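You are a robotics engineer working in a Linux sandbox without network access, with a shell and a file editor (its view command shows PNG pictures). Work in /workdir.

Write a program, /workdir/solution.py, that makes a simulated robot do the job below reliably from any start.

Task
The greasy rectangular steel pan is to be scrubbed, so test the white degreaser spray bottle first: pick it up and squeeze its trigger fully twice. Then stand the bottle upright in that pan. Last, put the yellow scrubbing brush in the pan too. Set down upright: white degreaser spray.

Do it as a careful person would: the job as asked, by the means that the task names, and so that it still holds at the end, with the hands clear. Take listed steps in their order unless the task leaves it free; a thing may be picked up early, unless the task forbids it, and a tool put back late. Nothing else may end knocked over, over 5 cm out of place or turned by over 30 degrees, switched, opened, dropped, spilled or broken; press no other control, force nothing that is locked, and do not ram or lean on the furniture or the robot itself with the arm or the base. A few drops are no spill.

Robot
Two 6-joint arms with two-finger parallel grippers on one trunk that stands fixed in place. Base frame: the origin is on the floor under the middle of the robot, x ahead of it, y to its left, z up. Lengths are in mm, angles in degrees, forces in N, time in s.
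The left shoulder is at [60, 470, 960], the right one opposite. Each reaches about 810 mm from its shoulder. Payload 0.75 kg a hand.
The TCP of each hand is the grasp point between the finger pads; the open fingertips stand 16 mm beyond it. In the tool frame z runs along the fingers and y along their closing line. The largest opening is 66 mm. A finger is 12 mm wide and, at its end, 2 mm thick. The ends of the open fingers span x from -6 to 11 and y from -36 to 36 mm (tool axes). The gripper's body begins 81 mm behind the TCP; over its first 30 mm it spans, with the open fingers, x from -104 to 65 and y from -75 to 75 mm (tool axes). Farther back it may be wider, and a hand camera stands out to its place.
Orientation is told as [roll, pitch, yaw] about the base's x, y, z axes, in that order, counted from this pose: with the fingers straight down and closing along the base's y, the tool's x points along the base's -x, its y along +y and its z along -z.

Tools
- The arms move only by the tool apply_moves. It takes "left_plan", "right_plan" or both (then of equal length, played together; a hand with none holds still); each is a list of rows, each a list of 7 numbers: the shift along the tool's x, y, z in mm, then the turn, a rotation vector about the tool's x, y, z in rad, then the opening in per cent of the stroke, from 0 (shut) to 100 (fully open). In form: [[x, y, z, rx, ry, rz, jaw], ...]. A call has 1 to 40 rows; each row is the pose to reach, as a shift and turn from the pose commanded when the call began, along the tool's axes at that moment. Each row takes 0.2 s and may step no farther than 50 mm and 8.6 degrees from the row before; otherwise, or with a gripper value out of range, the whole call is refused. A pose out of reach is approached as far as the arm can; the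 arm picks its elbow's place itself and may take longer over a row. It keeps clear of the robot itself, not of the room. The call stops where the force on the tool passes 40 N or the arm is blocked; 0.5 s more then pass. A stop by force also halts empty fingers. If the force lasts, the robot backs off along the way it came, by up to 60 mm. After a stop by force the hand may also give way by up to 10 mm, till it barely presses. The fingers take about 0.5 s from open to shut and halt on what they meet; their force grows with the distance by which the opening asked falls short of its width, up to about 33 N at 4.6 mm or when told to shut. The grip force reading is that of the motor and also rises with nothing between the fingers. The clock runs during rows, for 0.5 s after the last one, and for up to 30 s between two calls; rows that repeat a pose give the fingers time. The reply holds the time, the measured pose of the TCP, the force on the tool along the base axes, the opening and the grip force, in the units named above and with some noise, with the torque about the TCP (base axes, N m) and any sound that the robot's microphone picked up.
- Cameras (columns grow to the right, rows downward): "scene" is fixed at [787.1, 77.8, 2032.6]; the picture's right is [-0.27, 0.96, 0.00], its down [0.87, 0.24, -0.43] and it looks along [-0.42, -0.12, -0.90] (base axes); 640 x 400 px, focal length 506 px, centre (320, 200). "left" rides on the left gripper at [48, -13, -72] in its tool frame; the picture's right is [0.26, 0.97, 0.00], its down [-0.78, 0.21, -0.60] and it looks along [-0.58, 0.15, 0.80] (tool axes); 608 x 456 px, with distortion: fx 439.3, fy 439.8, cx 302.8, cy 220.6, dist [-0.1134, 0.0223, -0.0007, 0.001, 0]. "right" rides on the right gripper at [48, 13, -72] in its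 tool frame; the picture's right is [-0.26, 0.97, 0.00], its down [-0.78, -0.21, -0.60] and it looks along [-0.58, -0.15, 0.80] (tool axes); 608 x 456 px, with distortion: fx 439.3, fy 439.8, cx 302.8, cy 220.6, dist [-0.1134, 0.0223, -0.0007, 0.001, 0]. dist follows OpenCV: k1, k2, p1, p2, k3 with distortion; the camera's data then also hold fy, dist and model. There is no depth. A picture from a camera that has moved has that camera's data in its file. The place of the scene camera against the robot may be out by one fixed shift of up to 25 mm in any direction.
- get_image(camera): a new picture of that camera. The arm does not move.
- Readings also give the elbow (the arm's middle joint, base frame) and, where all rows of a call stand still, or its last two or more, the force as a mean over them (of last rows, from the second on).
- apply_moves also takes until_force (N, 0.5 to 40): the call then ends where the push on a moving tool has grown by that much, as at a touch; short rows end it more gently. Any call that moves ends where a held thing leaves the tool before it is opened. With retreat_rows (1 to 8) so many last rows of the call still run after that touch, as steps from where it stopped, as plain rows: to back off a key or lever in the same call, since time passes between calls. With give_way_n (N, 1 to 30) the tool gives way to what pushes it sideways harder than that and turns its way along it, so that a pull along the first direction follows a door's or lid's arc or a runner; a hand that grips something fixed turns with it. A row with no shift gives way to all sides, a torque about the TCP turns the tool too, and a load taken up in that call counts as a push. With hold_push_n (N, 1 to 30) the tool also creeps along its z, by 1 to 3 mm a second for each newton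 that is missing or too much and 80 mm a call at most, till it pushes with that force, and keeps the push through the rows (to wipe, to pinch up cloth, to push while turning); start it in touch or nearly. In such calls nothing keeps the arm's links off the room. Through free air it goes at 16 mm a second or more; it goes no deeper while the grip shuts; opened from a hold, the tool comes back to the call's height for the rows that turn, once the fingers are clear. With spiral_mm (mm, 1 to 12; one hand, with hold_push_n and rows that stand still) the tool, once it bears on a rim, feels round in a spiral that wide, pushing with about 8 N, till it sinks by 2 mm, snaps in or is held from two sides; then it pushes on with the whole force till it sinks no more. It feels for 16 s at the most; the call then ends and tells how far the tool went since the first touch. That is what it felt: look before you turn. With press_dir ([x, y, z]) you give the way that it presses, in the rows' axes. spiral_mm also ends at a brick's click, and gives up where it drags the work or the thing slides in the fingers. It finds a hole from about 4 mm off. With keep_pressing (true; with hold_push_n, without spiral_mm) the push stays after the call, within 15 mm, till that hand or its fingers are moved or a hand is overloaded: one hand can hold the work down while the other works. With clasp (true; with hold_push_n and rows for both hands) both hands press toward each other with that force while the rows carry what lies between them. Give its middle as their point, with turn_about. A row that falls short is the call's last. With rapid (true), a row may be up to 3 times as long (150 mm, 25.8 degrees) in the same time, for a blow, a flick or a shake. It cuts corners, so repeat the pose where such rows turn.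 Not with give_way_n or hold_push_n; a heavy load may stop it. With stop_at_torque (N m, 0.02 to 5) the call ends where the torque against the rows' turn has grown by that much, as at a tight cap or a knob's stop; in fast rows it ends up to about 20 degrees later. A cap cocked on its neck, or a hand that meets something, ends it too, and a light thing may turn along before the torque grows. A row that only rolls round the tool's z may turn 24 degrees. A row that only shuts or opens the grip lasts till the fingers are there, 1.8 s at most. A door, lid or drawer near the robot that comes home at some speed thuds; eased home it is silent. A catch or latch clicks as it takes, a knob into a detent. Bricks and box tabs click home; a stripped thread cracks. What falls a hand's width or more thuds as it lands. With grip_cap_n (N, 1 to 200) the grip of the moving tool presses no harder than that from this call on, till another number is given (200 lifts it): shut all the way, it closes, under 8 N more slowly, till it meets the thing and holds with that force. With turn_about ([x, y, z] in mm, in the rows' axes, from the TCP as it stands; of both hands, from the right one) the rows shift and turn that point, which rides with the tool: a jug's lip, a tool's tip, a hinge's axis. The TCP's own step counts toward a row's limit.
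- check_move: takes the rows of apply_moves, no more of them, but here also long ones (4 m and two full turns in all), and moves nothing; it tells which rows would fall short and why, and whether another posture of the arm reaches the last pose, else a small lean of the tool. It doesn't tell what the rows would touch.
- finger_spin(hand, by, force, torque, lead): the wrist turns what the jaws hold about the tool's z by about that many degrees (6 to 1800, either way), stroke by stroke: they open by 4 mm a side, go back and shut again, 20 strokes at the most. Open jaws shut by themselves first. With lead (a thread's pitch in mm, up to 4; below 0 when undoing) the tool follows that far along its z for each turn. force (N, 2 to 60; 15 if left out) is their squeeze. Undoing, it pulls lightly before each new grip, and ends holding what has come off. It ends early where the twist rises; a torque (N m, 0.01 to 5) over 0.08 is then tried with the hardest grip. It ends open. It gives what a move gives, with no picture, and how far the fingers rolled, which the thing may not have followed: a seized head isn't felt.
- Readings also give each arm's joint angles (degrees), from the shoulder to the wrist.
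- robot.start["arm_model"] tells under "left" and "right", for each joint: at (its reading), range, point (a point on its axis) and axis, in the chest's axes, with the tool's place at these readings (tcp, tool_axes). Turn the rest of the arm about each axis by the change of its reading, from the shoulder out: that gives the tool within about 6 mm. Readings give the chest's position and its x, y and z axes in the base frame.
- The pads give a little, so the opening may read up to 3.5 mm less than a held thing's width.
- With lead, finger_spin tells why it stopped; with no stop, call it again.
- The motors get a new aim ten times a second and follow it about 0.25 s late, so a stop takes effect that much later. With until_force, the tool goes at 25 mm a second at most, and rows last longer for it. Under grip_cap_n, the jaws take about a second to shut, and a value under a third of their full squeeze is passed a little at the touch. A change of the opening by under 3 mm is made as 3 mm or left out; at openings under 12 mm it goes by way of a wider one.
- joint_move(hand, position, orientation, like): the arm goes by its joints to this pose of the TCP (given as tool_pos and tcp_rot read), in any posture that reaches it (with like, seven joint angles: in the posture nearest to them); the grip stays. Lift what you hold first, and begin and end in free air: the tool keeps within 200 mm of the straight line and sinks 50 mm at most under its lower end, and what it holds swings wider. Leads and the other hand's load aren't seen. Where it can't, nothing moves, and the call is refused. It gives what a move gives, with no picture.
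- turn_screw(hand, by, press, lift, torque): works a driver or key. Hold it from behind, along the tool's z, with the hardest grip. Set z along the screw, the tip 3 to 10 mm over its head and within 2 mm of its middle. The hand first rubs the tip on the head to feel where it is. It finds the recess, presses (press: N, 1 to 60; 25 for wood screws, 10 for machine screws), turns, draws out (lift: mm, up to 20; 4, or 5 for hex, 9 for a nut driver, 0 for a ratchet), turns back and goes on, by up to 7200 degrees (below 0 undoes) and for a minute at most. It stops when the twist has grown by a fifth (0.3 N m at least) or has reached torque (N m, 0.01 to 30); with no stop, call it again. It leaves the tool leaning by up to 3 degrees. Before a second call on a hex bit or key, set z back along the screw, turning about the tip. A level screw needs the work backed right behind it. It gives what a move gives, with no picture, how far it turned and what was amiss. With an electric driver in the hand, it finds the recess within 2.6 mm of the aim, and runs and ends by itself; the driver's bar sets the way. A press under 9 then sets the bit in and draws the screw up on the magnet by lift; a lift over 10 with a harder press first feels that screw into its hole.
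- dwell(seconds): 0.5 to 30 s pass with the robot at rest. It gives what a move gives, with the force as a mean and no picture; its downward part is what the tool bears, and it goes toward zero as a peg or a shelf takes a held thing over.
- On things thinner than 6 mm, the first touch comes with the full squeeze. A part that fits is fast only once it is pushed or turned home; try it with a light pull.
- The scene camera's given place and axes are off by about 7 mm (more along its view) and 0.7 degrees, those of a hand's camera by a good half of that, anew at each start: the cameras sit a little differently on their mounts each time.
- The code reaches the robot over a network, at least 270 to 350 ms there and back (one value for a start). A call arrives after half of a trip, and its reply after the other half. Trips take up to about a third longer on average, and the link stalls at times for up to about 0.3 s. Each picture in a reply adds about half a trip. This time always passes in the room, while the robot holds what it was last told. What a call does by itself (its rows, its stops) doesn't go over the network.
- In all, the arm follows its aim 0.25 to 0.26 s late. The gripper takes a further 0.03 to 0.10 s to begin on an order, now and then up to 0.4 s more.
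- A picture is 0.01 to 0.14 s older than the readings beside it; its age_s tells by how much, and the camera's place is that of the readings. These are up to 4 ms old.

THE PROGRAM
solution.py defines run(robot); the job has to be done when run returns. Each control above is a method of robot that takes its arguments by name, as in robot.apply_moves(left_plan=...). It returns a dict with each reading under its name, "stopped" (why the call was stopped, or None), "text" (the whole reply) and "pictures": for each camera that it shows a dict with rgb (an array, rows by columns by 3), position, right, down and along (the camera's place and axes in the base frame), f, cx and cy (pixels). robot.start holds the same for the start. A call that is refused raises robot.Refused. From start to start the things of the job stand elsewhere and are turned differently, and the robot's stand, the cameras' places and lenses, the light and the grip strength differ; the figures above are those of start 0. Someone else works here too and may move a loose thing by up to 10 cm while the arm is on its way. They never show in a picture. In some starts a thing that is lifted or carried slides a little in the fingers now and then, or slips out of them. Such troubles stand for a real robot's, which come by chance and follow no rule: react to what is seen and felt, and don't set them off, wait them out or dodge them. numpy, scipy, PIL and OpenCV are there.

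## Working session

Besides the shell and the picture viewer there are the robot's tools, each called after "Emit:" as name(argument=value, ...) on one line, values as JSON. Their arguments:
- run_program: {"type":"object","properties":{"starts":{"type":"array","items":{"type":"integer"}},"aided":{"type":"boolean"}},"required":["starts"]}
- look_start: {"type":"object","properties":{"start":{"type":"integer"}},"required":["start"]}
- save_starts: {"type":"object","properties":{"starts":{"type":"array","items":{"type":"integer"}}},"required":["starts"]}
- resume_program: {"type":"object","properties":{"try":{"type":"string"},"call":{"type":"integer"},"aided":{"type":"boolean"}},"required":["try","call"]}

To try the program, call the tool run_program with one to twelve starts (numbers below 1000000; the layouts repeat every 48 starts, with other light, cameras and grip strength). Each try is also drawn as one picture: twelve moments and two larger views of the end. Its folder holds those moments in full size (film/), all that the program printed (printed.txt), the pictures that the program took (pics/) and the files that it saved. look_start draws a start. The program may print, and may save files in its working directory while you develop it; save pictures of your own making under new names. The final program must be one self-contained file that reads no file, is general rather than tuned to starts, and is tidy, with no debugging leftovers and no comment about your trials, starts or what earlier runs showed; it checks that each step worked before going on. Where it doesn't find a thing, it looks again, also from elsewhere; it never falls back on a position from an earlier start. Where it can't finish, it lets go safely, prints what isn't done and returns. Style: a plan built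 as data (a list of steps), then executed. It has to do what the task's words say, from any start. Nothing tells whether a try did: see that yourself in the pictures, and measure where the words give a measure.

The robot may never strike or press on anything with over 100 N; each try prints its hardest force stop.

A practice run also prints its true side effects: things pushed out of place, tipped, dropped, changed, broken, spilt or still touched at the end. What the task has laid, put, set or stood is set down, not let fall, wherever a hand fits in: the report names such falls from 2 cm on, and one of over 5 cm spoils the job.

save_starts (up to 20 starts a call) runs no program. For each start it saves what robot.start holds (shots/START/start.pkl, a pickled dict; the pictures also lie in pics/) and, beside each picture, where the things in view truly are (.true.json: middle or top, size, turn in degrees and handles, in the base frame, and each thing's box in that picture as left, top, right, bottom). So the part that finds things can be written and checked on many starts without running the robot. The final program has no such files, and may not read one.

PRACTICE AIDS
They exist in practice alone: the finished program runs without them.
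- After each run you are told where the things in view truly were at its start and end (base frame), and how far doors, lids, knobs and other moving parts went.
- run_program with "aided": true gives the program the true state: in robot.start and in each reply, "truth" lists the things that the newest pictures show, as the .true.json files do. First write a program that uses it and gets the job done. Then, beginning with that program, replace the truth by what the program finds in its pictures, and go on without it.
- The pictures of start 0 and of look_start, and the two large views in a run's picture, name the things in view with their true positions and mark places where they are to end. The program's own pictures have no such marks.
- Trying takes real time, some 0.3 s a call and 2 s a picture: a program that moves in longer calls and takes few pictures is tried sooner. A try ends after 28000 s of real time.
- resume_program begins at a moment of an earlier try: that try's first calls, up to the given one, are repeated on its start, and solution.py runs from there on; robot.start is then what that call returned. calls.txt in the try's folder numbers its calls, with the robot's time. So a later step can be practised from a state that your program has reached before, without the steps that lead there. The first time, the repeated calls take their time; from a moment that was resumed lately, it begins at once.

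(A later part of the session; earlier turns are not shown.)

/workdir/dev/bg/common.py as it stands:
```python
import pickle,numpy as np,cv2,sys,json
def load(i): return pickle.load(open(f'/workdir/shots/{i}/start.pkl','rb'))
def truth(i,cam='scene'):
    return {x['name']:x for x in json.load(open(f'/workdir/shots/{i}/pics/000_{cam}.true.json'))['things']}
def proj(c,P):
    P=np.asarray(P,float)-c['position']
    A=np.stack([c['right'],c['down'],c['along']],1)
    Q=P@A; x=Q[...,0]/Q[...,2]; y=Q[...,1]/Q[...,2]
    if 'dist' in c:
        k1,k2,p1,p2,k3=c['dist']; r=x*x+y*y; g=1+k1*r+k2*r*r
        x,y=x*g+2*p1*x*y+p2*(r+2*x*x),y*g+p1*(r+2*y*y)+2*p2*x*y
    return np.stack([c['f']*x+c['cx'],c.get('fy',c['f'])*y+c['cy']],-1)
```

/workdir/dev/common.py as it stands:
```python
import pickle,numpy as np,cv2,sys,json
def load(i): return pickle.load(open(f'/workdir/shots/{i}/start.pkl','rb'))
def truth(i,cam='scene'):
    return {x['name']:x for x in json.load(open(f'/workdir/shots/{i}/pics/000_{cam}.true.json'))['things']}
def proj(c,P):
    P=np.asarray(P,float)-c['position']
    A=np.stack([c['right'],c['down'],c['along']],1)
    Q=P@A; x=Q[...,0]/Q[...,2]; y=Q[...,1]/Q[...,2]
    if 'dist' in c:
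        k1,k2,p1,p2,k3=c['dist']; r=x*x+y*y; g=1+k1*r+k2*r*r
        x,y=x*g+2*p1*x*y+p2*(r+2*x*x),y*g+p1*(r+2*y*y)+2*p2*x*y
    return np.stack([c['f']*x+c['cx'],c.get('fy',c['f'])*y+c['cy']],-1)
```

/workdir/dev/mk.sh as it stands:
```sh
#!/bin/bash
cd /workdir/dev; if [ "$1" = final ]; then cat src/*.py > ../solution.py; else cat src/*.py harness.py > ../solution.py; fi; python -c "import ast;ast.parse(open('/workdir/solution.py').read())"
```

Emit:
run_program(starts=[8016,8017,8018,8019,8020,8021,8022,8023,8024,8025])

```text
start 8016: the program ran to its end; ended at 552 s after 266 calls; force stops 0; side effects: none; picture: runs/047_start8016/film.png
truly, at the start (base frame, mm): white degreaser spray middle [590.0, -339.0, 1010.0], turned 122.0 degrees; degreaser trigger middle [608.0, -367.0, 1120.0], turned to -0.0 degrees (shut 0.0, open 22.0); gastro pan top [430.0, 70.0, 859.0], turned -146.0 degrees; scrubbing brush middle [424.0, -193.0, 897.0], turned 2.0 degrees; steam pan middle [430.0, 70.0, 905.0], turned -146.0 degrees; sponge middle [700.0, 455.0, 871.0]
truly, at the end (base frame, mm): white degreaser spray middle [514.0, 80.0, 1014.0], turned 173.0 degrees; degreaser trigger middle [547.0, 76.0, 1124.0], turned to -0.0 degrees (shut 0.0, open 22.0); gastro pan top [430.0, 70.0, 859.0], turned -146.0 degrees; scrubbing brush middle [471.0, -126.0, 897.0], turned 60.0 degrees; steam pan middle [430.0, 70.0, 905.0], turned -146.0 degrees
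truly, parts that move: degreaser trigger turns from 0 (shut) to 22 (open) degrees: -0 at the start, -0 to 22 on the way, -0 at the end; sanitiser pump slides from 0 (shut) to 20 (open) mm: -0 at the start, -0 to -0 on the way, -0 at the end; dish soap pump slides from 0 (shut) to 20 (open) mm: -0 at the start, -0 to -0 on the way, -0 at the end; utensil drawer slides from 0 (shut) to 400 (open) mm: 0 at the start, 0 to 0 on the way, 0 at the end
take the hands out of the view
find the pan, the bottle and the brush
pick up the bottle
bring the free hand to the trigger
squeeze the trigger fully
squeeze the trigger fully again
stand the bottle upright in the pan
pick up the brush
put the brush in the pan
  setback: the brush met something on its way down into the pan
put the brush in the pan
  setback: the brush met something on its way down into the pan
put the brush in the pan
  setback: the brush met something on its way down into the pan
put the brush in the pan
  setback: the brush met something on its way down into the pan
put the brush in the pan
  setback: the brush met something on its way down into the pan
put the brush in the pan
  setback: the brush met something on its way down into the pan
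put the brush in the pan
  setback: the brush met something on its way down into the pan
put the brush in the pan
  setback: the brush met something on its way down into the pan
put the brush in the pan
  setback: the brush met something on its way down into the pan
Not done: put the brush in the pan; take the hands clear and look the work over

start 8017: the program ran to its end; ended at 394 s after 183 calls; force stops 0; side effects: none; picture: runs/047_start8017/film.png
truly, at the start (base frame, mm): white degreaser spray middle [566.0, -232.0, 1010.0], turned -138.0 degrees; degreaser trigger middle [591.0, -209.0, 1120.0], turned to -0.0 degrees (shut 0.0, open 22.0); gastro pan top [452.0, 109.0, 859.0], turned 137.0 degrees; scrubbing brush middle [335.0, -367.0, 897.0], turned 118.0 degrees; steam pan middle [452.0, 109.0, 905.0], turned 137.0 degrees; sponge middle [700.0, 505.0, 871.0]
truly, at the end (base frame, mm): white degreaser spray middle [486.0, 20.0, 1014.0], turned -144.0 degrees; degreaser trigger middle [513.0, 39.0, 1124.0], turned to -0.0 degrees (shut 0.0, open 22.0); gastro pan top [452.0, 109.0, 859.0], turned 137.0 degrees; scrubbing brush middle [465.0, 147.0, 901.0], turned 156.0 degrees; steam pan middle [452.0, 109.0, 905.0], turned 137.0 degrees
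truly, parts that move: degreaser trigger turns from 0 (shut) to 22 (open) degrees: -0 at the start, -0 to 22 on the way, -0 at the end; dish soap pump slides from 0 (shut) to 20 (open) mm: -0 at the start, -0 to -0 on the way, -0 at the end; utensil drawer slides from 0 (shut) to 400 (open) mm: 0 at the start, 0 to 0 on the way, 0 at the end; towel drawer slides from 0 (shut) to 400 (open) mm: 0 at the start, 0 to 0 on the way, 0 at the end
take the hands out of the view
find the pan, the bottle and the brush
pick up the bottle
bring the free hand to the trigger
squeeze the trigger fully
squeeze the trigger fully again
stand the bottle upright in the pan
pick up the brush
put the brush in the pan
pick up the brush
put the brush in the pan
take the hands clear and look the work over
The job is done.

start 8018: the program ran to its end; ended at 595 s after 267 calls; force stops 0; side effects: none; picture: runs/047_start8018/film.png
truly, at the start (base frame, mm): white degreaser spray middle [427.0, -38.0, 1010.0], turned -140.0 degrees; degreaser trigger middle [453.0, -16.0, 1120.0], turned to -0.0 degrees (shut 0.0, open 22.0); gastro pan top [404.0, 328.0, 859.0], turned -16.0 degrees; scrubbing brush middle [320.0, -192.0, 897.0], turned 176.0 degrees; steam pan middle [404.0, 328.0, 905.0], turned -16.0 degrees; baked-on ramekin middle [549.0, -450.0, 878.0], turned -90.0 degrees
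truly, at the end (base frame, mm): white degreaser spray middle [464.0, 264.0, 1014.0], turned 113.0 degrees; gastro pan top [404.0, 328.0, 859.0], turned -17.0 degrees; scrubbing brush middle [381.0, 373.0, 901.0], turned -3.0 degrees; steam pan middle [404.0, 328.0, 905.0], turned -17.0 degrees
truly, parts that move: degreaser trigger turns from 0 (shut) to 22 (open) degrees: -0 at the start, -0 to 20.7 on the way, -0 at the end; sanitiser pump slides from 0 (shut) to 20 (open) mm: -0 at the start, -0 to -0 on the way, -0 at the end; utensil drawer slides from 0 (shut) to 400 (open) mm: 0 at the start, 0 to 0 on the way, 0 at the end; towel drawer slides from 0 (shut) to 400 (open) mm: 0 at the start, 0 to 0 on the way, 0 at the end; dish soap pump slides from 0 (shut) to 20 (open) mm: -0 at the start, -0 to -0 on the way, -0 at the end
take the hands out of the view
find the pan, the bottle and the brush
pick up the bottle
bring the free hand to the trigger
pick up the bottle
bring the free hand to the trigger
pick up the bottle
bring the free hand to the trigger
squeeze the trigger fully
squeeze the trigger fully again
stand the bottle upright in the pan
pick up the brush
put the brush in the pan
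pick up the brush
put the brush in the pan
take the hands clear and look the work over
The job is done.

start 8019: the program ran to its end; ended at 315 s after 147 calls; force stops 0; side effects: none; picture: runs/047_start8019/film.png
truly, at the start (base frame, mm): white degreaser spray middle [414.0, -267.0, 1010.0], turned -175.0 degrees; degreaser trigger middle [448.0, -264.0, 1120.0], turned to -0.0 degrees (shut 0.0, open 22.0); gastro pan top [382.0, 81.0, 859.0], turned 98.0 degrees; scrubbing brush middle [301.0, -257.0, 897.0], turned 91.0 degrees; steam pan middle [382.0, 81.0, 905.0], turned 98.0 degrees; carrot end middle [596.0, -125.0, 863.0], turned -10.0 degrees
truly, at the end (base frame, mm): white degreaser spray middle [342.0, 148.0, 1014.0], turned -119.0 degrees; degreaser trigger middle [359.0, 178.0, 1124.0], turned to -0.0 degrees (shut 0.0, open 22.0); scrubbing brush middle [397.0, 2.0, 901.0], turned 6.0 degrees; steam pan middle [382.0, 81.0, 905.0], turned 98.0 degrees; baked-on ramekin middle [491.0, -650.0, 878.0], turned -90.0 degrees
truly, parts that move: degreaser trigger turns from 0 (shut) to 22 (open) degrees: -0 at the start, -0 to 22 on the way, -0 at the end; utensil drawer slides from 0 (shut) to 400 (open) mm: 0 at the start, 0 to 0 on the way, 0 at the end; dish soap pump slides from 0 (shut) to 20 (open) mm: -0 at the start, -0 to -0 on the way, -0 at the end; sanitiser pump slides from 0 (shut) to 20 (open) mm: -0 at the start, -0 to -0 on the way, -0 at the end; towel drawer slides from 0 (shut) to 400 (open) mm: 0 at the start, 0 to 0 on the way, 0 at the end
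take the hands out of the view
find the pan, the bottle and the brush
pick up the bottle
bring the free hand to the trigger
squeeze the trigger fully
squeeze the trigger fully again
stand the bottle upright in the pan
pick up the brush
put the brush in the pan
take the hands clear and look the work over
The job is done.

start 8020: the program ran to its end; ended at 365 s after 175 calls; force stops 0; side effects: none; picture: runs/047_start8020/film.png
truly, at the start (base frame, mm): white degreaser spray middle [550.0, -284.0, 1010.0], turned -37.0 degrees; degreaser trigger middle [523.0, -264.0, 1120.0], turned to -0.0 degrees (shut 0.0, open 22.0); gastro pan top [372.0, 129.0, 859.0], turned 175.0 degrees; scrubbing brush middle [315.0, -194.0, 897.0], turned -93.0 degrees; steam pan middle [372.0, 129.0, 905.0], turned 175.0 degrees; baked-on ramekin middle [501.0, -650.0, 878.0], turned -90.0 degrees
truly, at the end (base frame, mm): white degreaser spray middle [430.0, 124.0, 1014.0], turned -45.0 degrees; degreaser trigger middle [406.0, 148.0, 1124.0], turned to -0.0 degrees (shut 0.0, open 22.0); gastro pan top [372.0, 129.0, 859.0], turned 175.0 degrees; scrubbing brush middle [293.0, 125.0, 901.0], turned -110.0 degrees; steam pan middle [372.0, 129.0, 905.0], turned 175.0 degrees
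truly, parts that move: degreaser trigger turns from 0 (shut) to 22 (open) degrees: -0 at the start, -0 to 22 on the way, -0 at the end; sanitiser pump slides from 0 (shut) to 20 (open) mm: -0 at the start, -0 to -0 on the way, -0 at the end; utensil drawer slides from 0 (shut) to 400 (open) mm: 0 at the start, 0 to 0 on the way, 0 at the end; dish soap pump slides from 0 (shut) to 20 (open) mm: -0 at the start, -0 to -0 on the way, -0 at the end
take the hands out of the view
find the pan, the bottle and the brush
pick up the bottle
bring the free hand to the trigger
pick up the bottle
bring the free hand to the trigger
squeeze the trigger fully
squeeze the trigger fully again
stand the bottle upright in the pan
pick up the brush
put the brush in the pan
take the hands clear and look the work over
The job is done.

start 8021: the program ran to its end; ended at 464 s after 216 calls; force stops 0; side effects: none; picture: runs/047_start8021/film.png
truly, at the start (base frame, mm): white degreaser spray middle [572.0, -6.0, 1010.0], turned 178.0 degrees; degreaser trigger middle [606.0, -7.0, 1120.0], turned to -0.0 degrees (shut 0.0, open 22.0); gastro pan top [482.0, 307.0, 859.0], turned -167.0 degrees; scrubbing brush middle [368.0, -175.0, 897.0], turned -59.0 degrees; steam pan middle [482.0, 307.0, 905.0], turned -167.0 degrees
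truly, at the end (base frame, mm): white degreaser spray middle [557.0, 366.0, 1014.0], turned 145.0 degrees; gastro pan top [482.0, 307.0, 859.0], turned -167.0 degrees; scrubbing brush middle [458.0, 263.0, 901.0], turned -8.0 degrees; steam pan middle [482.0, 307.0, 905.0], turned -167.0 degrees
truly, parts that move: degreaser trigger turns from 0 (shut) to 22 (open) degrees: -0 at the start, -0 to 22 on the way, -0 at the end; dish soap pump slides from 0 (shut) to 20 (open) mm: -0 at the start, -0 to -0 on the way, -0 at the end; utensil drawer slides from 0 (shut) to 400 (open) mm: 0 at the start, 0 to 0 on the way, 0 at the end; sanitiser pump slides from 0 (shut) to 20 (open) mm: -0 at the start, -0 to -0 on the way, -0 at the end
take the hands out of the view
find the pan, the bottle and the brush
pick up the bottle
bring the free hand to the trigger
pick up the bottle
bring the free hand to the trigger
squeeze the trigger fully
squeeze the trigger fully again
stand the bottle upright in the pan
pick up the brush
put the brush in the pan
pick up the brush
put the brush in the pan
take the hands clear and look the work over
The job is done.

start 8022: the program ran to its end; ended at 308 s after 154 calls; force stops 0; side effects: none; picture: runs/047_start8022/film.png
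truly, at the start (base frame, mm): white degreaser spray middle [569.0, -347.0, 1010.0], turned 150.0 degrees; degreaser trigger middle [598.0, -364.0, 1120.0], turned to -0.0 degrees (shut 0.0, open 22.0); gastro pan top [470.0, -29.0, 859.0], turned 0.0 degrees; scrubbing brush middle [397.0, -257.0, 897.0], turned -31.0 degrees; steam pan middle [470.0, -29.0, 905.0], turned 0.0 degrees; sponge middle [700.0, 455.0, 871.0]
truly, at the end (base frame, mm): white degreaser spray middle [559.0, -25.0, 1014.0], turned -129.0 degrees; degreaser trigger middle [580.0, 1.0, 1124.0], turned to -0.0 degrees (shut 0.0, open 22.0); gastro pan top [470.0, -29.0, 859.0], turned 0.0 degrees; scrubbing brush middle [403.0, -28.0, 901.0], turned 108.0 degrees; steam pan middle [470.0, -29.0, 905.0], turned 0.0 degrees
truly, parts that move: degreaser trigger turns from 0 (shut) to 22 (open) degrees: -0 at the start, -0 to 22 on the way, -0 at the end; sanitiser pump slides from 0 (shut) to 20 (open) mm: -0 at the start, -0 to -0 on the way, -0 at the end; utensil drawer slides from 0 (shut) to 400 (open) mm: 0 at the start, 0 to 0 on the way, 0 at the end; dish soap pump slides from 0 (shut) to 20 (open) mm: -0 at the start, -0 to -0 on the way, -0 at the end
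take the hands out of the view
find the pan, the bottle and the brush
pick up the bottle
bring the free hand to the trigger
squeeze the trigger fully
squeeze the trigger fully again
stand the bottle upright in the pan
pick up the brush
put the brush in the pan
take the hands clear and look the work over
The job is done.

start 8023: the program ran to its end; ended at 743 s after 340 calls; force stops 1, the hardest at 40 N; side effects: none; picture: runs/047_start8023/film.png
truly, at the start (base frame, mm): white degreaser spray middle [561.0, -135.0, 1010.0], turned -23.0 degrees; degreaser trigger middle [530.0, -121.0, 1120.0], turned to -0.0 degrees (shut 0.0, open 22.0); gastro pan top [371.0, 182.0, 859.0], turned 87.0 degrees; scrubbing brush middle [337.0, -120.0, 897.0], turned 110.0 degrees; steam pan middle [371.0, 182.0, 905.0], turned 87.0 degrees; baked-on ramekin middle [580.0, -515.0, 878.0], turned -90.0 degrees
truly, at the end (base frame, mm): white degreaser spray middle [327.0, 118.0, 1014.0], turned -90.0 degrees; scrubbing brush middle [408.0, 185.0, 901.0], turned -78.0 degrees; steam pan middle [371.0, 182.0, 905.0], turned 87.0 degrees
truly, parts that move: degreaser trigger turns from 0 (shut) to 22 (open) degrees: -0 at the start, -0 to 22 on the way, -0 at the end; sanitiser pump slides from 0 (shut) to 20 (open) mm: -0 at the start, -0 to -0 on the way, -0 at the end; utensil drawer slides from 0 (shut) to 400 (open) mm: 0 at the start, 0 to 0 on the way, 0 at the end; dish soap pump slides from 0 (shut) to 20 (open) mm: -0 at the start, -0 to -0 on the way, -0 at the end; towel drawer slides from 0 (shut) to 400 (open) mm: 0 at the start, 0 to 0 on the way, 0 at the end
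take the hands out of the view
find the pan, the bottle and the brush
pick up the bottle
bring the free hand to the trigger
squeeze the trigger fully
  setback: a move was stopped: stopped in row 3 (left hand): the held thing left the tool; the commanded pose is now the measured one
bring the free hand to the trigger
squeeze the trigger fully
  setback: a move was stopped: stopped in row 18 (left hand): the force on the tool passed its limit at 40 N (the readings are from after the stop) (hand on the other arm); the commanded pose is now the measured one
bring the free hand to the trigger
pick up the bottle
  setback: the bottle is turned otherwise than it seemed
pick up the bottle
bring the free hand to the trigger
pick up the bottle
bring the free hand to the trigger
squeeze the trigger fully
squeeze the trigger fully again
stand the bottle upright in the pan
pick up the brush
put the brush in the pan
pick up the brush
put the brush in the pan
take the hands clear and look the work over
The job is done.

start 8024: the program ran to its end; ended at 402 s after 194 calls; force stops 0; side effects: none; picture: runs/047_start8024/film.png
truly, at the start (base frame, mm): white degreaser spray middle [544.0, -252.0, 1010.0], turned -5.0 degrees; degreaser trigger middle [511.0, -249.0, 1120.0], turned to -0.0 degrees (shut 0.0, open 22.0); gastro pan top [470.0, 147.0, 859.0], turned 0.0 degrees; scrubbing brush middle [313.0, -110.0, 897.0], turned 5.0 degrees; steam pan middle [470.0, 147.0, 905.0], turned 0.0 degrees; baked-on ramekin middle [580.0, -593.0, 878.0], turned -90.0 degrees
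truly, at the end (base frame, mm): white degreaser spray middle [401.0, 110.0, 1014.0], turned -21.0 degrees; degreaser trigger middle [370.0, 122.0, 1124.0], turned to -0.0 degrees (shut 0.0, open 22.0); scrubbing brush middle [552.0, 160.0, 901.0], turned -70.0 degrees; steam pan middle [470.0, 147.0, 905.0], turned 0.0 degrees
truly, parts that move: degreaser trigger turns from 0 (shut) to 22 (open) degrees: -0 at the start, -0 to 22 on the way, -0 at the end; sanitiser pump slides from 0 (shut) to 20 (open) mm: -0 at the start, -0 to -0 on the way, -0 at the end; dish soap pump slides from 0 (shut) to 20 (open) mm: -0 at the start, -0 to -0 on the way, -0 at the end; utensil drawer slides from 0 (shut) to 400 (open) mm: 0 at the start, 0 to 0 on the way, 0 at the end
take the hands out of the view
find the pan, the bottle and the brush
pick up the bottle
bring the free hand to the trigger
squeeze the trigger fully
squeeze the trigger fully again
stand the bottle upright in the pan
pick up the brush
put the brush in the pan
pick up the brush
put the brush in the pan
  setback: the brush has turned in the fingers
put the brush in the pan
take the hands clear and look the work over
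The job is done.

start 8025: the program ran to its end; ended at 318 s after 149 calls; force stops 0; side effects: none; picture: runs/047_start8025/film.png
truly, at the start (base frame, mm): white degreaser spray middle [491.0, -176.0, 1010.0], turned 17.0 degrees; degreaser trigger middle [459.0, -186.0, 1120.0], turned to -0.0 degrees (shut 0.0, open 22.0); gastro pan top [391.0, 152.0, 859.0], turned -10.0 degrees; scrubbing brush middle [304.0, -116.0, 897.0], turned 115.0 degrees; steam pan middle [391.0, 152.0, 905.0], turned -10.0 degrees; carrot end middle [617.0, -75.0, 863.0], turned -10.0 degrees
truly, at the end (base frame, mm): white degreaser spray middle [458.0, 91.0, 1014.0], turned 2.0 degrees; degreaser trigger middle [424.0, 90.0, 1124.0], turned to -0.0 degrees (shut 0.0, open 22.0); gastro pan top [391.0, 152.0, 859.0], turned -10.0 degrees; scrubbing brush middle [390.0, 191.0, 901.0], turned -176.0 degrees; steam pan middle [391.0, 152.0, 905.0], turned -10.0 degrees
truly, parts that move: degreaser trigger turns from 0 (shut) to 22 (open) degrees: -0 at the start, -0 to 22 on the way, -0 at the end; dish soap pump slides from 0 (shut) to 20 (open) mm: -0 at the start, -0 to -0 on the way, -0 at the end; utensil drawer slides from 0 (shut) to 400 (open) mm: 0 at the start, 0 to 0 on the way, 0 at the end; sanitiser pump slides from 0 (shut) to 20 (open) mm: -0 at the start, -0 to -0 on the way, -0 at the end
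take the hands out of the view
find the pan, the bottle and the brush
pick up the bottle
bring the free hand to the trigger
squeeze the trigger fully
squeeze the trigger fully again
stand the bottle upright in the pan
pick up the brush
put the brush in the pan
take the hands clear and look the work over
The job is done.
```

View /workdir/runs/047_start8016/film.png

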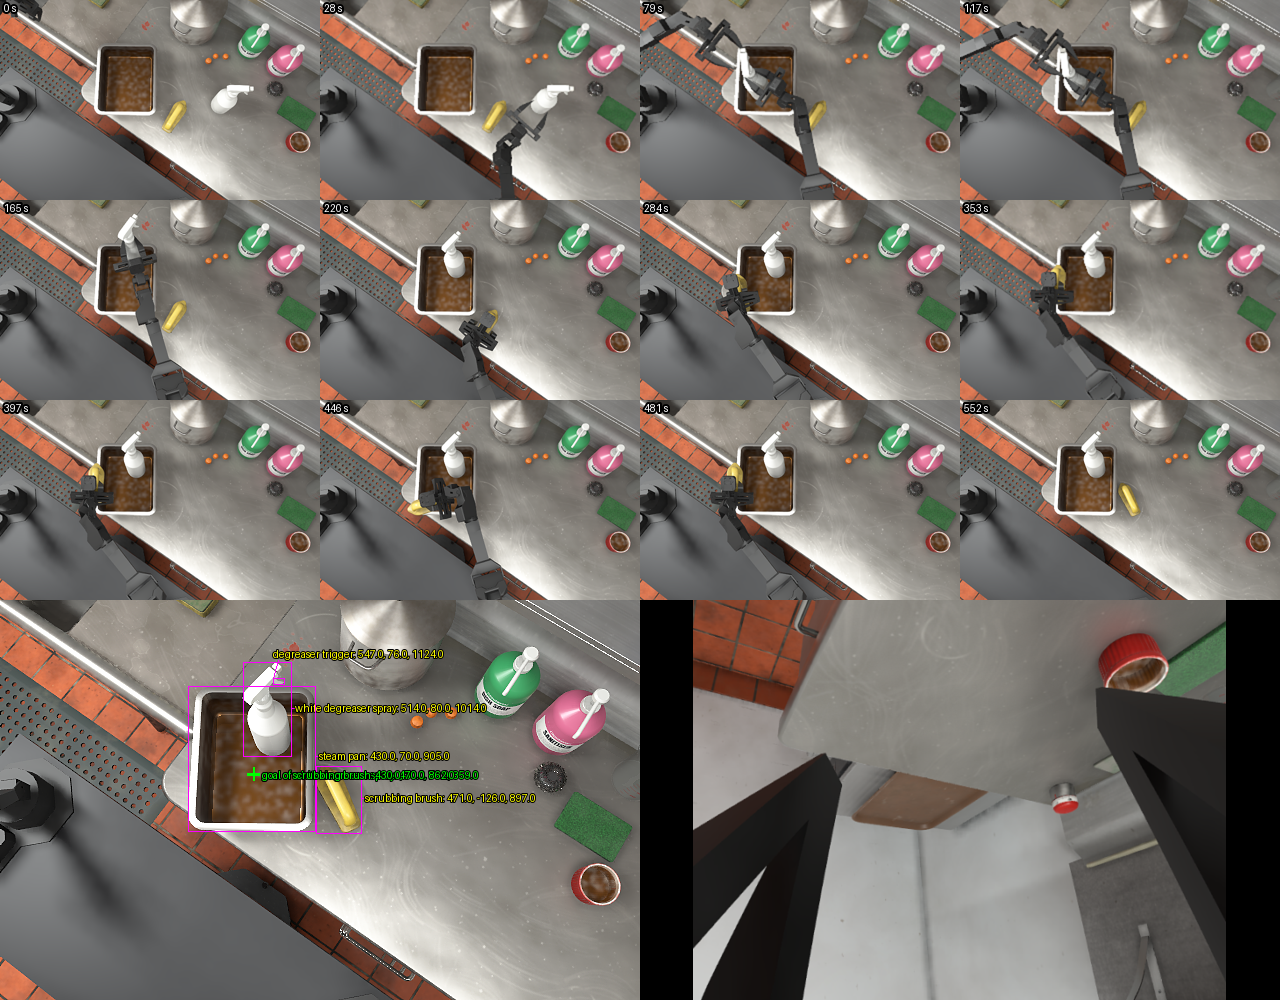

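```bash
cd /workdir/dev; ./mk.sh; cat src/g_room.py; ls ../runs/047_start8016 ../runs/047_start8016/pics | head -120 | tr '\n' ' '
```

```text
# ---------------------------------------------------------------- what is where

FINDERS = {"pan": find_pan, "bottle": find_bottle, "brush": find_brush}
GOOD_SCORE = 0.5
MOVED = 25.0        # a thing seen this far from where it was has been moved
COUNTER_SOLID = [((150, -1000, COUNTER - 200), (1200, 1000, COUNTER), 0)]


class Room:
    """The things' poses in the scene camera's frame, and how each hand's readings are off against it."""

    def __init__(self, rig):
        self.rig, self.poses = rig, {}
        self.camera_error = None
        self.biases = {}
        self.seen_by_hand = set()       # things that only a hand's camera could find

    def bias(self, hand):
        return self.biases.get(hand, self.biases.get(OTHER[hand], np.zeros(3)))

    def scene_pose(self, name):
        arm = self.rig.holding(name)
        return shifted(arm.load_pose, -self.bias(arm.hand)) if arm else self.poses.get(name)

    def pose(self, name, hand):
        """A thing's pose by one hand's readings."""
        return shifted(self.scene_pose(name), self.bias(hand))

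    def over_pan(self, point, half):
        """Whether a point is within a rectangle round the pan's middle."""
        return "pan" in self.poses and (np.abs(apply(inverse(self.poses["pan"]), point)[:2]) < half).all()

    def in_pan(self, name):
        return name in self.poses and self.over_pan(self.poses[name][:3, 3], PAN_BOTTOM - 15)

    def solids(self, hand, without=()):
        """The counter, the things and the other arm by one hand's readings, as a list of (solid, pose)."""
        arm, other = self.rig.arms[hand], self.rig.arms[OTHER[hand]]
        solids = [(SOLID[name], self.scene_pose(name)) for name in SOLID
                  if name not in without and name != arm.held and self.scene_pose(name) is not None]
        if "counter" not in without:
            solids.append((COUNTER_SOLID, np.eye(4)))
        if "arm" not in without:
            solids += [(solid, shifted(pose, -self.bias(other.hand)))
                       for solid, pose in arm_solids(other.hand, other.posture, other.opening)]
        return [(solid, shifted(pose, self.bias(hand))) for solid, pose in solids]

    def unseen(self, hand):
        """Where other things may stand: tall ones beyond the pan and along the wall, low ones at the back and side."""
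        pan = self.poses.get("pan", standing(400, 100, COUNTER, 0))
        (x, y), back = pan[:2, 3], max(apply(pan, rounded_rectangle(PAN_OUTSIDE, 30, 0))[:, 0].max(), 550)
        boxes = [((800, -1000, COUNTER), (1200, 1000, 1700), 0),
                 ((back + 130, y - 140, COUNTER), (1200, y + 100, COUNTER + 130), 100),
                 ((max(x + 170, 560), -1000, COUNTER), (1200, 1000, COUNTER + 50), 0),
                 ((420, -1000, COUNTER), (1200, y - 630, COUNTER + 50), 0)]
        return [(boxes, pose_of(self.bias(hand)))]

    def overview(self, picture=None):
        """The scene camera's view, without what the arms hide."""
        picture = picture or self.rig.picture("scene")
        view = View(picture, shifted(View.camera_of(picture), -(self.camera_error or 0.0) * UP))
        for arm in self.rig.arms.values():
            for solid, pose in arm_solids(arm.hand, arm.posture, arm.opening):
                view.hide([corners_of(*box) for box in solid], shifted(pose, -self.bias(arm.hand)),
                          3 if arm.hand in self.biases else 8)
        return view

    def survey(self, view=None):
        """Looks where the things that are not in a hand stand now."""
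        view = view or self.overview()
        for name in ("bottle", "brush"):
            if self.rig.holding(name):
                view.hide(LOOK[name].parts, self.scene_pose(name), 4)
        for name in FINDERS:
            if not self.rig.holding(name):
                self.locate(view, name)
                if name == "bottle" and name in self.poses:
                    view.hide(BOTTLE.parts, self.poses[name], 2)

    def locate(self, view, name):
        """Checks a thing at its last place, and else searches for it; one that has left that place is forgotten."""
        still = None
        if name in self.poses:
            still = view.fit(LOOK[name], self.poses[name], np.array([6, 6, 3, 0.3, 0.3, 3]), (4, 3, 3))
            if still.score > 0.72 and still.seen > 0.5:
                if still.seen > 0.8:
                    self.note(view, name, still.pose)
                return
        found = FINDERS[name](view)
        if found and found.score > GOOD_SCORE and found.seen > 0.4 and (not still or found.worth > still.worth + 0.08):
            if name == "pan" and self.camera_error is None and found.score > 0.8 and found.seen > 0.8:
                self.camera_error = found.pose[2, 3] - COUNTER
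                view.camera = shifted(view.camera, -self.camera_error * UP)
                found.pose = shifted(found.pose, -self.camera_error * UP)
            self.note(view, name, found.pose)
        elif still and still.seen > 0.4 and still.score < 0.7 * GOOD_SCORE and name not in self.seen_by_hand:
            del self.poses[name]

    def note(self, view, name, pose):
        """Takes down a fitted pose, slid along the line of sight until it stands on the counter or in the pan."""
        middle, yaw = apply(pose, LOOK[name].middle), yaw_of(pose)
        level = COUNTER + (PAN_FLOOR if name != "pan" and self.over_pan(middle, PAN_BOTTOM) else 0)
        middle = view.at_height(view.project(middle), level + LOOK[name].middle[2])
        if name in self.poses:      # from afar, a thing's two ends are easily mistaken for each other
            before = self.poses[name]
            if name == "pan":
                yaw += 180 * round((yaw_of(before) - yaw) / 180)
            elif np.hypot(*(middle - before[:3, 3])[:2]) < 40 and abs(wrap(yaw - yaw_of(before))) > 35:
                yaw = yaw_of(before)
        self.poses[name] = standing(middle[0], middle[1], level, yaw)

    def missing(self):
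        return [name for name in SOLID if self.scene_pose(name) is None]

    def look_out(self, arm):
        """Searches with a hand's camera for what the scene camera doesn't show."""
        view = arm.look()
        for name in self.missing():
            found = find_from_afar(view, LOOK[name])
            if found and found.score > 0.68:
                x, y, _ = apply(found.pose, LOOK[name].middle) - self.bias(arm.hand)
                self.poses[name] = standing(x, y, COUNTER, yaw_of(found.pose))
                self.seen_by_hand.add(name)

    def sight(self, arm, name, expected, slack, all_round):
        """A thing's pose by a hand's camera, or None where it is not about where it is expected."""
        view = arm.look()
        found = likely(find_about(view, LOOK[name], expected, slack))
        if all_round or slack > MOVED and not found:
            other = likely(surest(find_near(view, LOOK[name], expected, range(turn - 24, turn + 25, 12), slack)
                                  for turn in range(60, 360, 60)))
            if other and not (found and found.worth > other.worth - 0.03):
                found = other
        return found.pose if found else None

    def note_bias(self, hand, name, seen):
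        """Takes down how a hand's readings are off, from the pose in which its camera sees a thing."""
        if name not in self.seen_by_hand or self.rig.holding(name):
            self.biases[hand] = apply(seen, LOOK[name].middle) - apply(self.scene_pose(name), LOOK[name].middle)

    def check_over_pan(self, arm):
        """Corrects a hand's bias by how what it holds stands to the pan in the scene camera's picture."""
        name, view = arm.held, self.overview()
        expected = self.scene_pose(name)
        poses = [expected @ standing(0, 0, 0, yaw) for yaw in (-14, 0, 14)]
        held = best_of(view.fit(LOOK[name], pose, np.array([15, 15, 3, 3, 3, 5]), (5, 3, 3))
                       for reach in (14, 28) for pose in likeliest(view, LOOK[name], poses, reach, 1, 3))
        self.survey(view)
        if "pan" not in self.poses:
            raise Setback("the pan is no longer seen")
        if held and held.beats(0.62):
            self.biases[arm.hand] = self.bias(arm.hand) + (expected - held.pose)[:3, 3] * (1, 1, 0)
        return held


../runs/047_start8016: calls.txt film film.png pics printed.txt solution.py  ../runs/047_start8016/pics: 000_left.json 000_left.png 000_right.json 000_right.png 000_scene.json 000_scene.png 006_scene.json 006_scene.png 014_scene.json 014_scene.png 015_right.json 015_right.png 017_right.json 017_right.png 020_right.json 020_right.png 022_right.json 022_right.png 025_right.json 025_right.png 028_right.json 028_right.png 032_right.json 032_right.png 039_right.json 039_right.png 040_right.json 040_right.png 043_left.json 043_left.png 046_left.json 046_left.png 048_left.json 048_left.png 051_left.json 051_left.png 053_left.json 053_left.png 054_right.json 054_right.png 055_left.json 055_left.png 058_left.json 058_left.png 062_left.json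 062_left.png 067_right.json 067_right.png 068_left.json 068_left.png 071_left.json 071_left.png 075_left.json 075_left.png 084_scene.json 084_scene.png 085_right.json 085_right.png 089_right.json 089_right.png 090_scene.json 090_scene.png 092_scene.json 092_scene.png 094_right.json 094_right.png 117_scene.json 117_scene.png 121_scene.json 121_scene.png 122_right.json 122_right.png 124_right.json 124_right.png 127_right.json 127_right.png 130_right.json 130_right.png 134_right.json 134_right.png 136_right.json 136_right.png 141_right.json 141_right.png 142_scene.json 142_scene.png 144_right.json 144_right.png 153_scene.json 153_scene.png 156_right.json 156_right.png 157_scene.json 157_scene.png 161_right.json 161_right.png 170_scene.json 170_scene.png 173_right.json 173_right.png 174_scene.json 174_scene.png 175_right.json 175_right.png 182_scene.json 182_scene.png 185_right.json 185_right.png 186_scene.json 186_scene.png 187_right.json 
```

Emit:
run_program(starts=[8016,8018,8023], aided=true)

```text
start 8016: the program ran to its end; ended at 302 s after 148 calls; force stops 0; side effects: none; picture: runs/048_start8016/film.png
truly, at the start (base frame, mm): white degreaser spray middle [590.0, -339.0, 1010.0], turned 122.0 degrees; degreaser trigger middle [608.0, -367.0, 1120.0], turned to -0.0 degrees (shut 0.0, open 22.0); gastro pan top [430.0, 70.0, 859.0], turned -146.0 degrees; scrubbing brush middle [424.0, -193.0, 897.0], turned 2.0 degrees; steam pan middle [430.0, 70.0, 905.0], turned -146.0 degrees; sponge middle [700.0, 455.0, 871.0]
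truly, at the end (base frame, mm): white degreaser spray middle [516.0, 80.0, 1014.0], turned -169.0 degrees; degreaser trigger middle [549.0, 87.0, 1124.0], turned to -0.0 degrees (shut 0.0, open 22.0); gastro pan top [430.0, 70.0, 859.0], turned -146.0 degrees; scrubbing brush middle [384.0, 85.0, 901.0], turned 50.0 degrees; steam pan middle [430.0, 70.0, 905.0], turned -146.0 degrees
truly, parts that move: degreaser trigger turns from 0 (shut) to 22 (open) degrees: -0 at the start, -0 to 22 on the way, -0 at the end; sanitiser pump slides from 0 (shut) to 20 (open) mm: -0 at the start, -0 to -0 on the way, -0 at the end; dish soap pump slides from 0 (shut) to 20 (open) mm: -0 at the start, -0 to -0 on the way, -0 at the end; utensil drawer slides from 0 (shut) to 400 (open) mm: 0 at the start, 0 to 0 on the way, 0 at the end
END calls 148 pics 48 t 301.2 cpu 30

start 8018: the program ran to its end; ended at 576 s after 273 calls; force stops 0; side effects: none; picture: runs/048_start8018/film.png
truly, at the start (base frame, mm): white degreaser spray middle [427.0, -38.0, 1010.0], turned -140.0 degrees; degreaser trigger middle [453.0, -16.0, 1120.0], turned to -0.0 degrees (shut 0.0, open 22.0); gastro pan top [404.0, 328.0, 859.0], turned -16.0 degrees; scrubbing brush middle [320.0, -192.0, 897.0], turned 176.0 degrees; steam pan middle [404.0, 328.0, 905.0], turned -16.0 degrees; baked-on ramekin middle [549.0, -450.0, 878.0], turned -90.0 degrees
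truly, at the end (base frame, mm): white degreaser spray middle [473.0, 254.0, 1014.0], turned 146.0 degrees; gastro pan top [404.0, 328.0, 859.0], turned -16.0 degrees; scrubbing brush middle [373.0, 373.0, 901.0], turned -3.0 degrees; steam pan middle [404.0, 328.0, 905.0], turned -16.0 degrees
truly, parts that move: degreaser trigger turns from 0 (shut) to 22 (open) degrees: -0 at the start, -0 to 22 on the way, -0 at the end; sanitiser pump slides from 0 (shut) to 20 (open) mm: -0 at the start, -0 to -0 on the way, -0 at the end; utensil drawer slides from 0 (shut) to 400 (open) mm: 0 at the start, 0 to 0 on the way, 0 at the end; towel drawer slides from 0 (shut) to 400 (open) mm: 0 at the start, 0 to 0 on the way, 0 at the end
slide bottle 48 0
slide bottle 0 0
slide brush 9 30
  setback: the brush has turned in the fingers
END calls 273 pics 84 t 575.6 cpu 67

start 8023: the program ran to its end; ended at 450 s after 224 calls; force stops 0; side effects: none; picture: runs/048_start8023/film.png
truly, at the start (base frame, mm): white degreaser spray middle [561.0, -135.0, 1010.0], turned -23.0 degrees; degreaser trigger middle [530.0, -121.0, 1120.0], turned to -0.0 degrees (shut 0.0, open 22.0); gastro pan top [371.0, 182.0, 859.0], turned 87.0 degrees; scrubbing brush middle [337.0, -120.0, 897.0], turned 110.0 degrees; steam pan middle [371.0, 182.0, 905.0], turned 87.0 degrees; baked-on ramekin middle [580.0, -515.0, 878.0], turned -90.0 degrees
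truly, at the end (base frame, mm): white degreaser spray middle [401.0, 82.0, 1014.0], turned 7.0 degrees; degreaser trigger middle [368.0, 78.0, 1124.0], turned to -0.0 degrees (shut 0.0, open 22.0); gastro pan top [371.0, 182.0, 859.0], turned 87.0 degrees; scrubbing brush middle [333.0, 187.0, 901.0], turned -108.0 degrees; steam pan middle [371.0, 182.0, 905.0], turned 87.0 degrees
truly, parts that move: degreaser trigger turns from 0 (shut) to 22 (open) degrees: -0 at the start, -0 to 22 on the way, -0 at the end; sanitiser pump slides from 0 (shut) to 20 (open) mm: -0 at the start, -0 to -0 on the way, -0 at the end; utensil drawer slides from 0 (shut) to 400 (open) mm: 0 at the start, 0 to 0 on the way, 0 at the end; dish soap pump slides from 0 (shut) to 20 (open) mm: -0 at the start, -0 to -0 on the way, -0 at the end; towel drawer slides from 0 (shut) to 400 (open) mm: 0 at the start, 0 to 0 on the way, 0 at the end
  setback: the brush has been moved
slide brush 9 14
  setback: the brush has turned in the fingers
END calls 224 pics 65 t 449.4 cpu 46
```

```bash
cd /workdir/runs/047_start8016; sed -n 1,3p calls.txt | cut -c1-200; sed -n 118,165p calls.txt | cut -c1-150; cat pics/142_scene.json | cut -c1-600; cd /workdir/dev; cat ld.py; python - <<'E'
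import cv2,numpy as np
d='/workdir/runs/047_start8016/pics/'
ims=[cv2.resize(cv2.imread(d+n+'.png')[40:300,130:450] if 'scene' in n else cv2.imread(d+n+'.png'),(480,380)) for n in ['117_scene','121_scene','136_right','141_right','142_scene','144_right','153_scene','157_scene','161_right']]
cv2.imwrite('h.png',np.vstack([np.hstack(ims[i:i+3]) for i in (0,3,6)]))
E
```

```text
1 3.0 s joint_move
2 4.4 s joint_move
3 5.9 s joint_move
118 256.0 s get_image
119 256.8 s get_image
120 258.8 s apply_moves
121 259.1 s get_image
122 261.9 s apply_moves
123 264.2 s apply_moves
124 266.4 s apply_moves
125 268.7 s apply_moves
126 270.5 s apply_moves
127 274.1 s apply_moves
128 276.3 s apply_moves
129 276.6 s get_image
130 280.8 s apply_moves
131 282.4 s apply_moves
132 282.7 s get_image
133 283.5 s get_image
134 285.4 s apply_moves
135 287.1 s apply_moves
136 288.7 s apply_moves
137 289.0 s get_image
138 291.7 s apply_moves
139 293.9 s apply_moves
140 296.1 s apply_moves
141 298.4 s apply_moves
142 300.2 s apply_moves
143 303.4 s apply_moves
144 305.9 s apply_moves
145 306.2 s get_image
146 309.5 s apply_moves
147 311.2 s apply_moves
148 311.5 s get_image
149 312.2 s get_image
150 312.9 s get_image
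151 315.7 s apply_moves
152 317.9 s apply_moves
153 320.2 s apply_moves
154 322.0 s apply_moves
155 324.6 s apply_moves
156 326.9 s apply_moves
157 327.1 s get_image
158 331.3 s apply_moves
159 332.9 s apply_moves
160 333.2 s get_image
161 334.0 s get_image
162 334.7 s get_image
163 337.4 s apply_moves
164 339.6 s apply_moves
165 341.9 s apply_moves
{"position": [225.1, -248.3, 2094.4], "right": [0.5735, -0.8192, 0.0], "down": [-0.799, -0.5593, -0.2207], "along": [0.1808, 0.1266, -0.9753], "f": 549.5, "cx": 320.0, "cy": 200.0, "age_s": 0.076}
import glob,pickle,os
src=''.join(open(f).read() for f in sorted(glob.glob('/workdir/dev/src/*.py')))
open(f'/workdir/dev/_all.{os.getpid()}','w').write(src); os.replace(f'/workdir/dev/_all.{os.getpid()}','/workdir/dev/_all.py')
from _all import *
from common import load,truth
def rec(d,k): return pickle.load(open(glob.glob(f'/workdir/runs/{d}*/rec{k:02d}_*.pkl')[0],'rb'))
def true_pose(t):
    n=t['name']
    if 'degreaser' in n:
        P=standing(*t['centre'][:2],t['centre'][2]-155,t['yaw']+180); return P@pose_of((-6.5,0,0))
    return standing(*t['centre'][:2],t['foot_top_z'][0],t['yaw'])
def draw(view,items,S=1):
    im=np.clip(view.rgb[:,:,::-1],0,255); im=(im*(0.7+0.3*view.open[...,None])).astype(np.uint8)
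    im=cv2.resize(im,None,fx=S,fy=S,interpolation=cv2.INTER_CUBIC)
    for parts,pose in items:
        _,px,_=view.outline(parts,pose,250)
        for u,v in px:
            if abs(u)<3000 and abs(v)<3000: cv2.circle(im,(int((u+.5)*S),int((v+.5)*S)),1 if S>1 else 1,(0,0,255),-1)
    return im

def calls(d):
    out=[]
    with open(glob.glob(f'/workdir/runs/{d}*/calls.pkl')[0],'rb') as f:
        while True:
            try: out.append(pickle.load(f))
            except EOFError: return out
def recs(d):
    return [pickle.load(open(f,'rb')) for f in sorted(glob.glob(f'/workdir/runs/{d}/rec*.pkl'),key=lambda f:int(os.path.basename(f)[3:].split('_')[0]))]
def picture(r):
    p=dict(r['pic'])
    if np.ndim(p['rgb'])<3: p['rgb']=cv2.imdecode(p['rgb'],1)
    return p
def tcp(r,h):
    return pose_of(r['read'][h+'_tool_pos'],Rotation.from_euler('xyz',r['read'][h+'_tcp_rot'],degrees=True).as_matrix()@FINGERS_DOWN)
def view_of(r):
    p=picture(r); h=r['cam']
    if h=='scene': return View(p,shifted(View.camera_of(p),-(r['camera_error'] or 0)*UP))
    v=View(p,tcp(r,h)@r['mount'][h]); v.hide(finger_parts(r['read'][h+'_opening']),tcp(r,h),8); return v
def grid(ims,n,name='h.png',S=1):
    H=max(i.shape[0] for i in ims); W=max(i.shape[1] for i in ims)
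    ims=[np.pad(i,((0,H-i.shape[0]),(0,W-i.shape[1]),(0,0))) for i in ims]; ims+=[ims[0]*0]*(-len(ims)%n)
    g=np.vstack([np.hstack(ims[k:k+n]) for k in range(0,len(ims),n)])
    if os.path.exists(name): os.remove(name)
    cv2.imwrite(name,cv2.resize(g,None,fx=S,fy=S,interpolation=cv2.INTER_AREA if S<1 else cv2.INTER_CUBIC))
def tilt_of(pose): return np.degrees(np.arccos(np.clip(pose[2, 2], -1, 1)))
```

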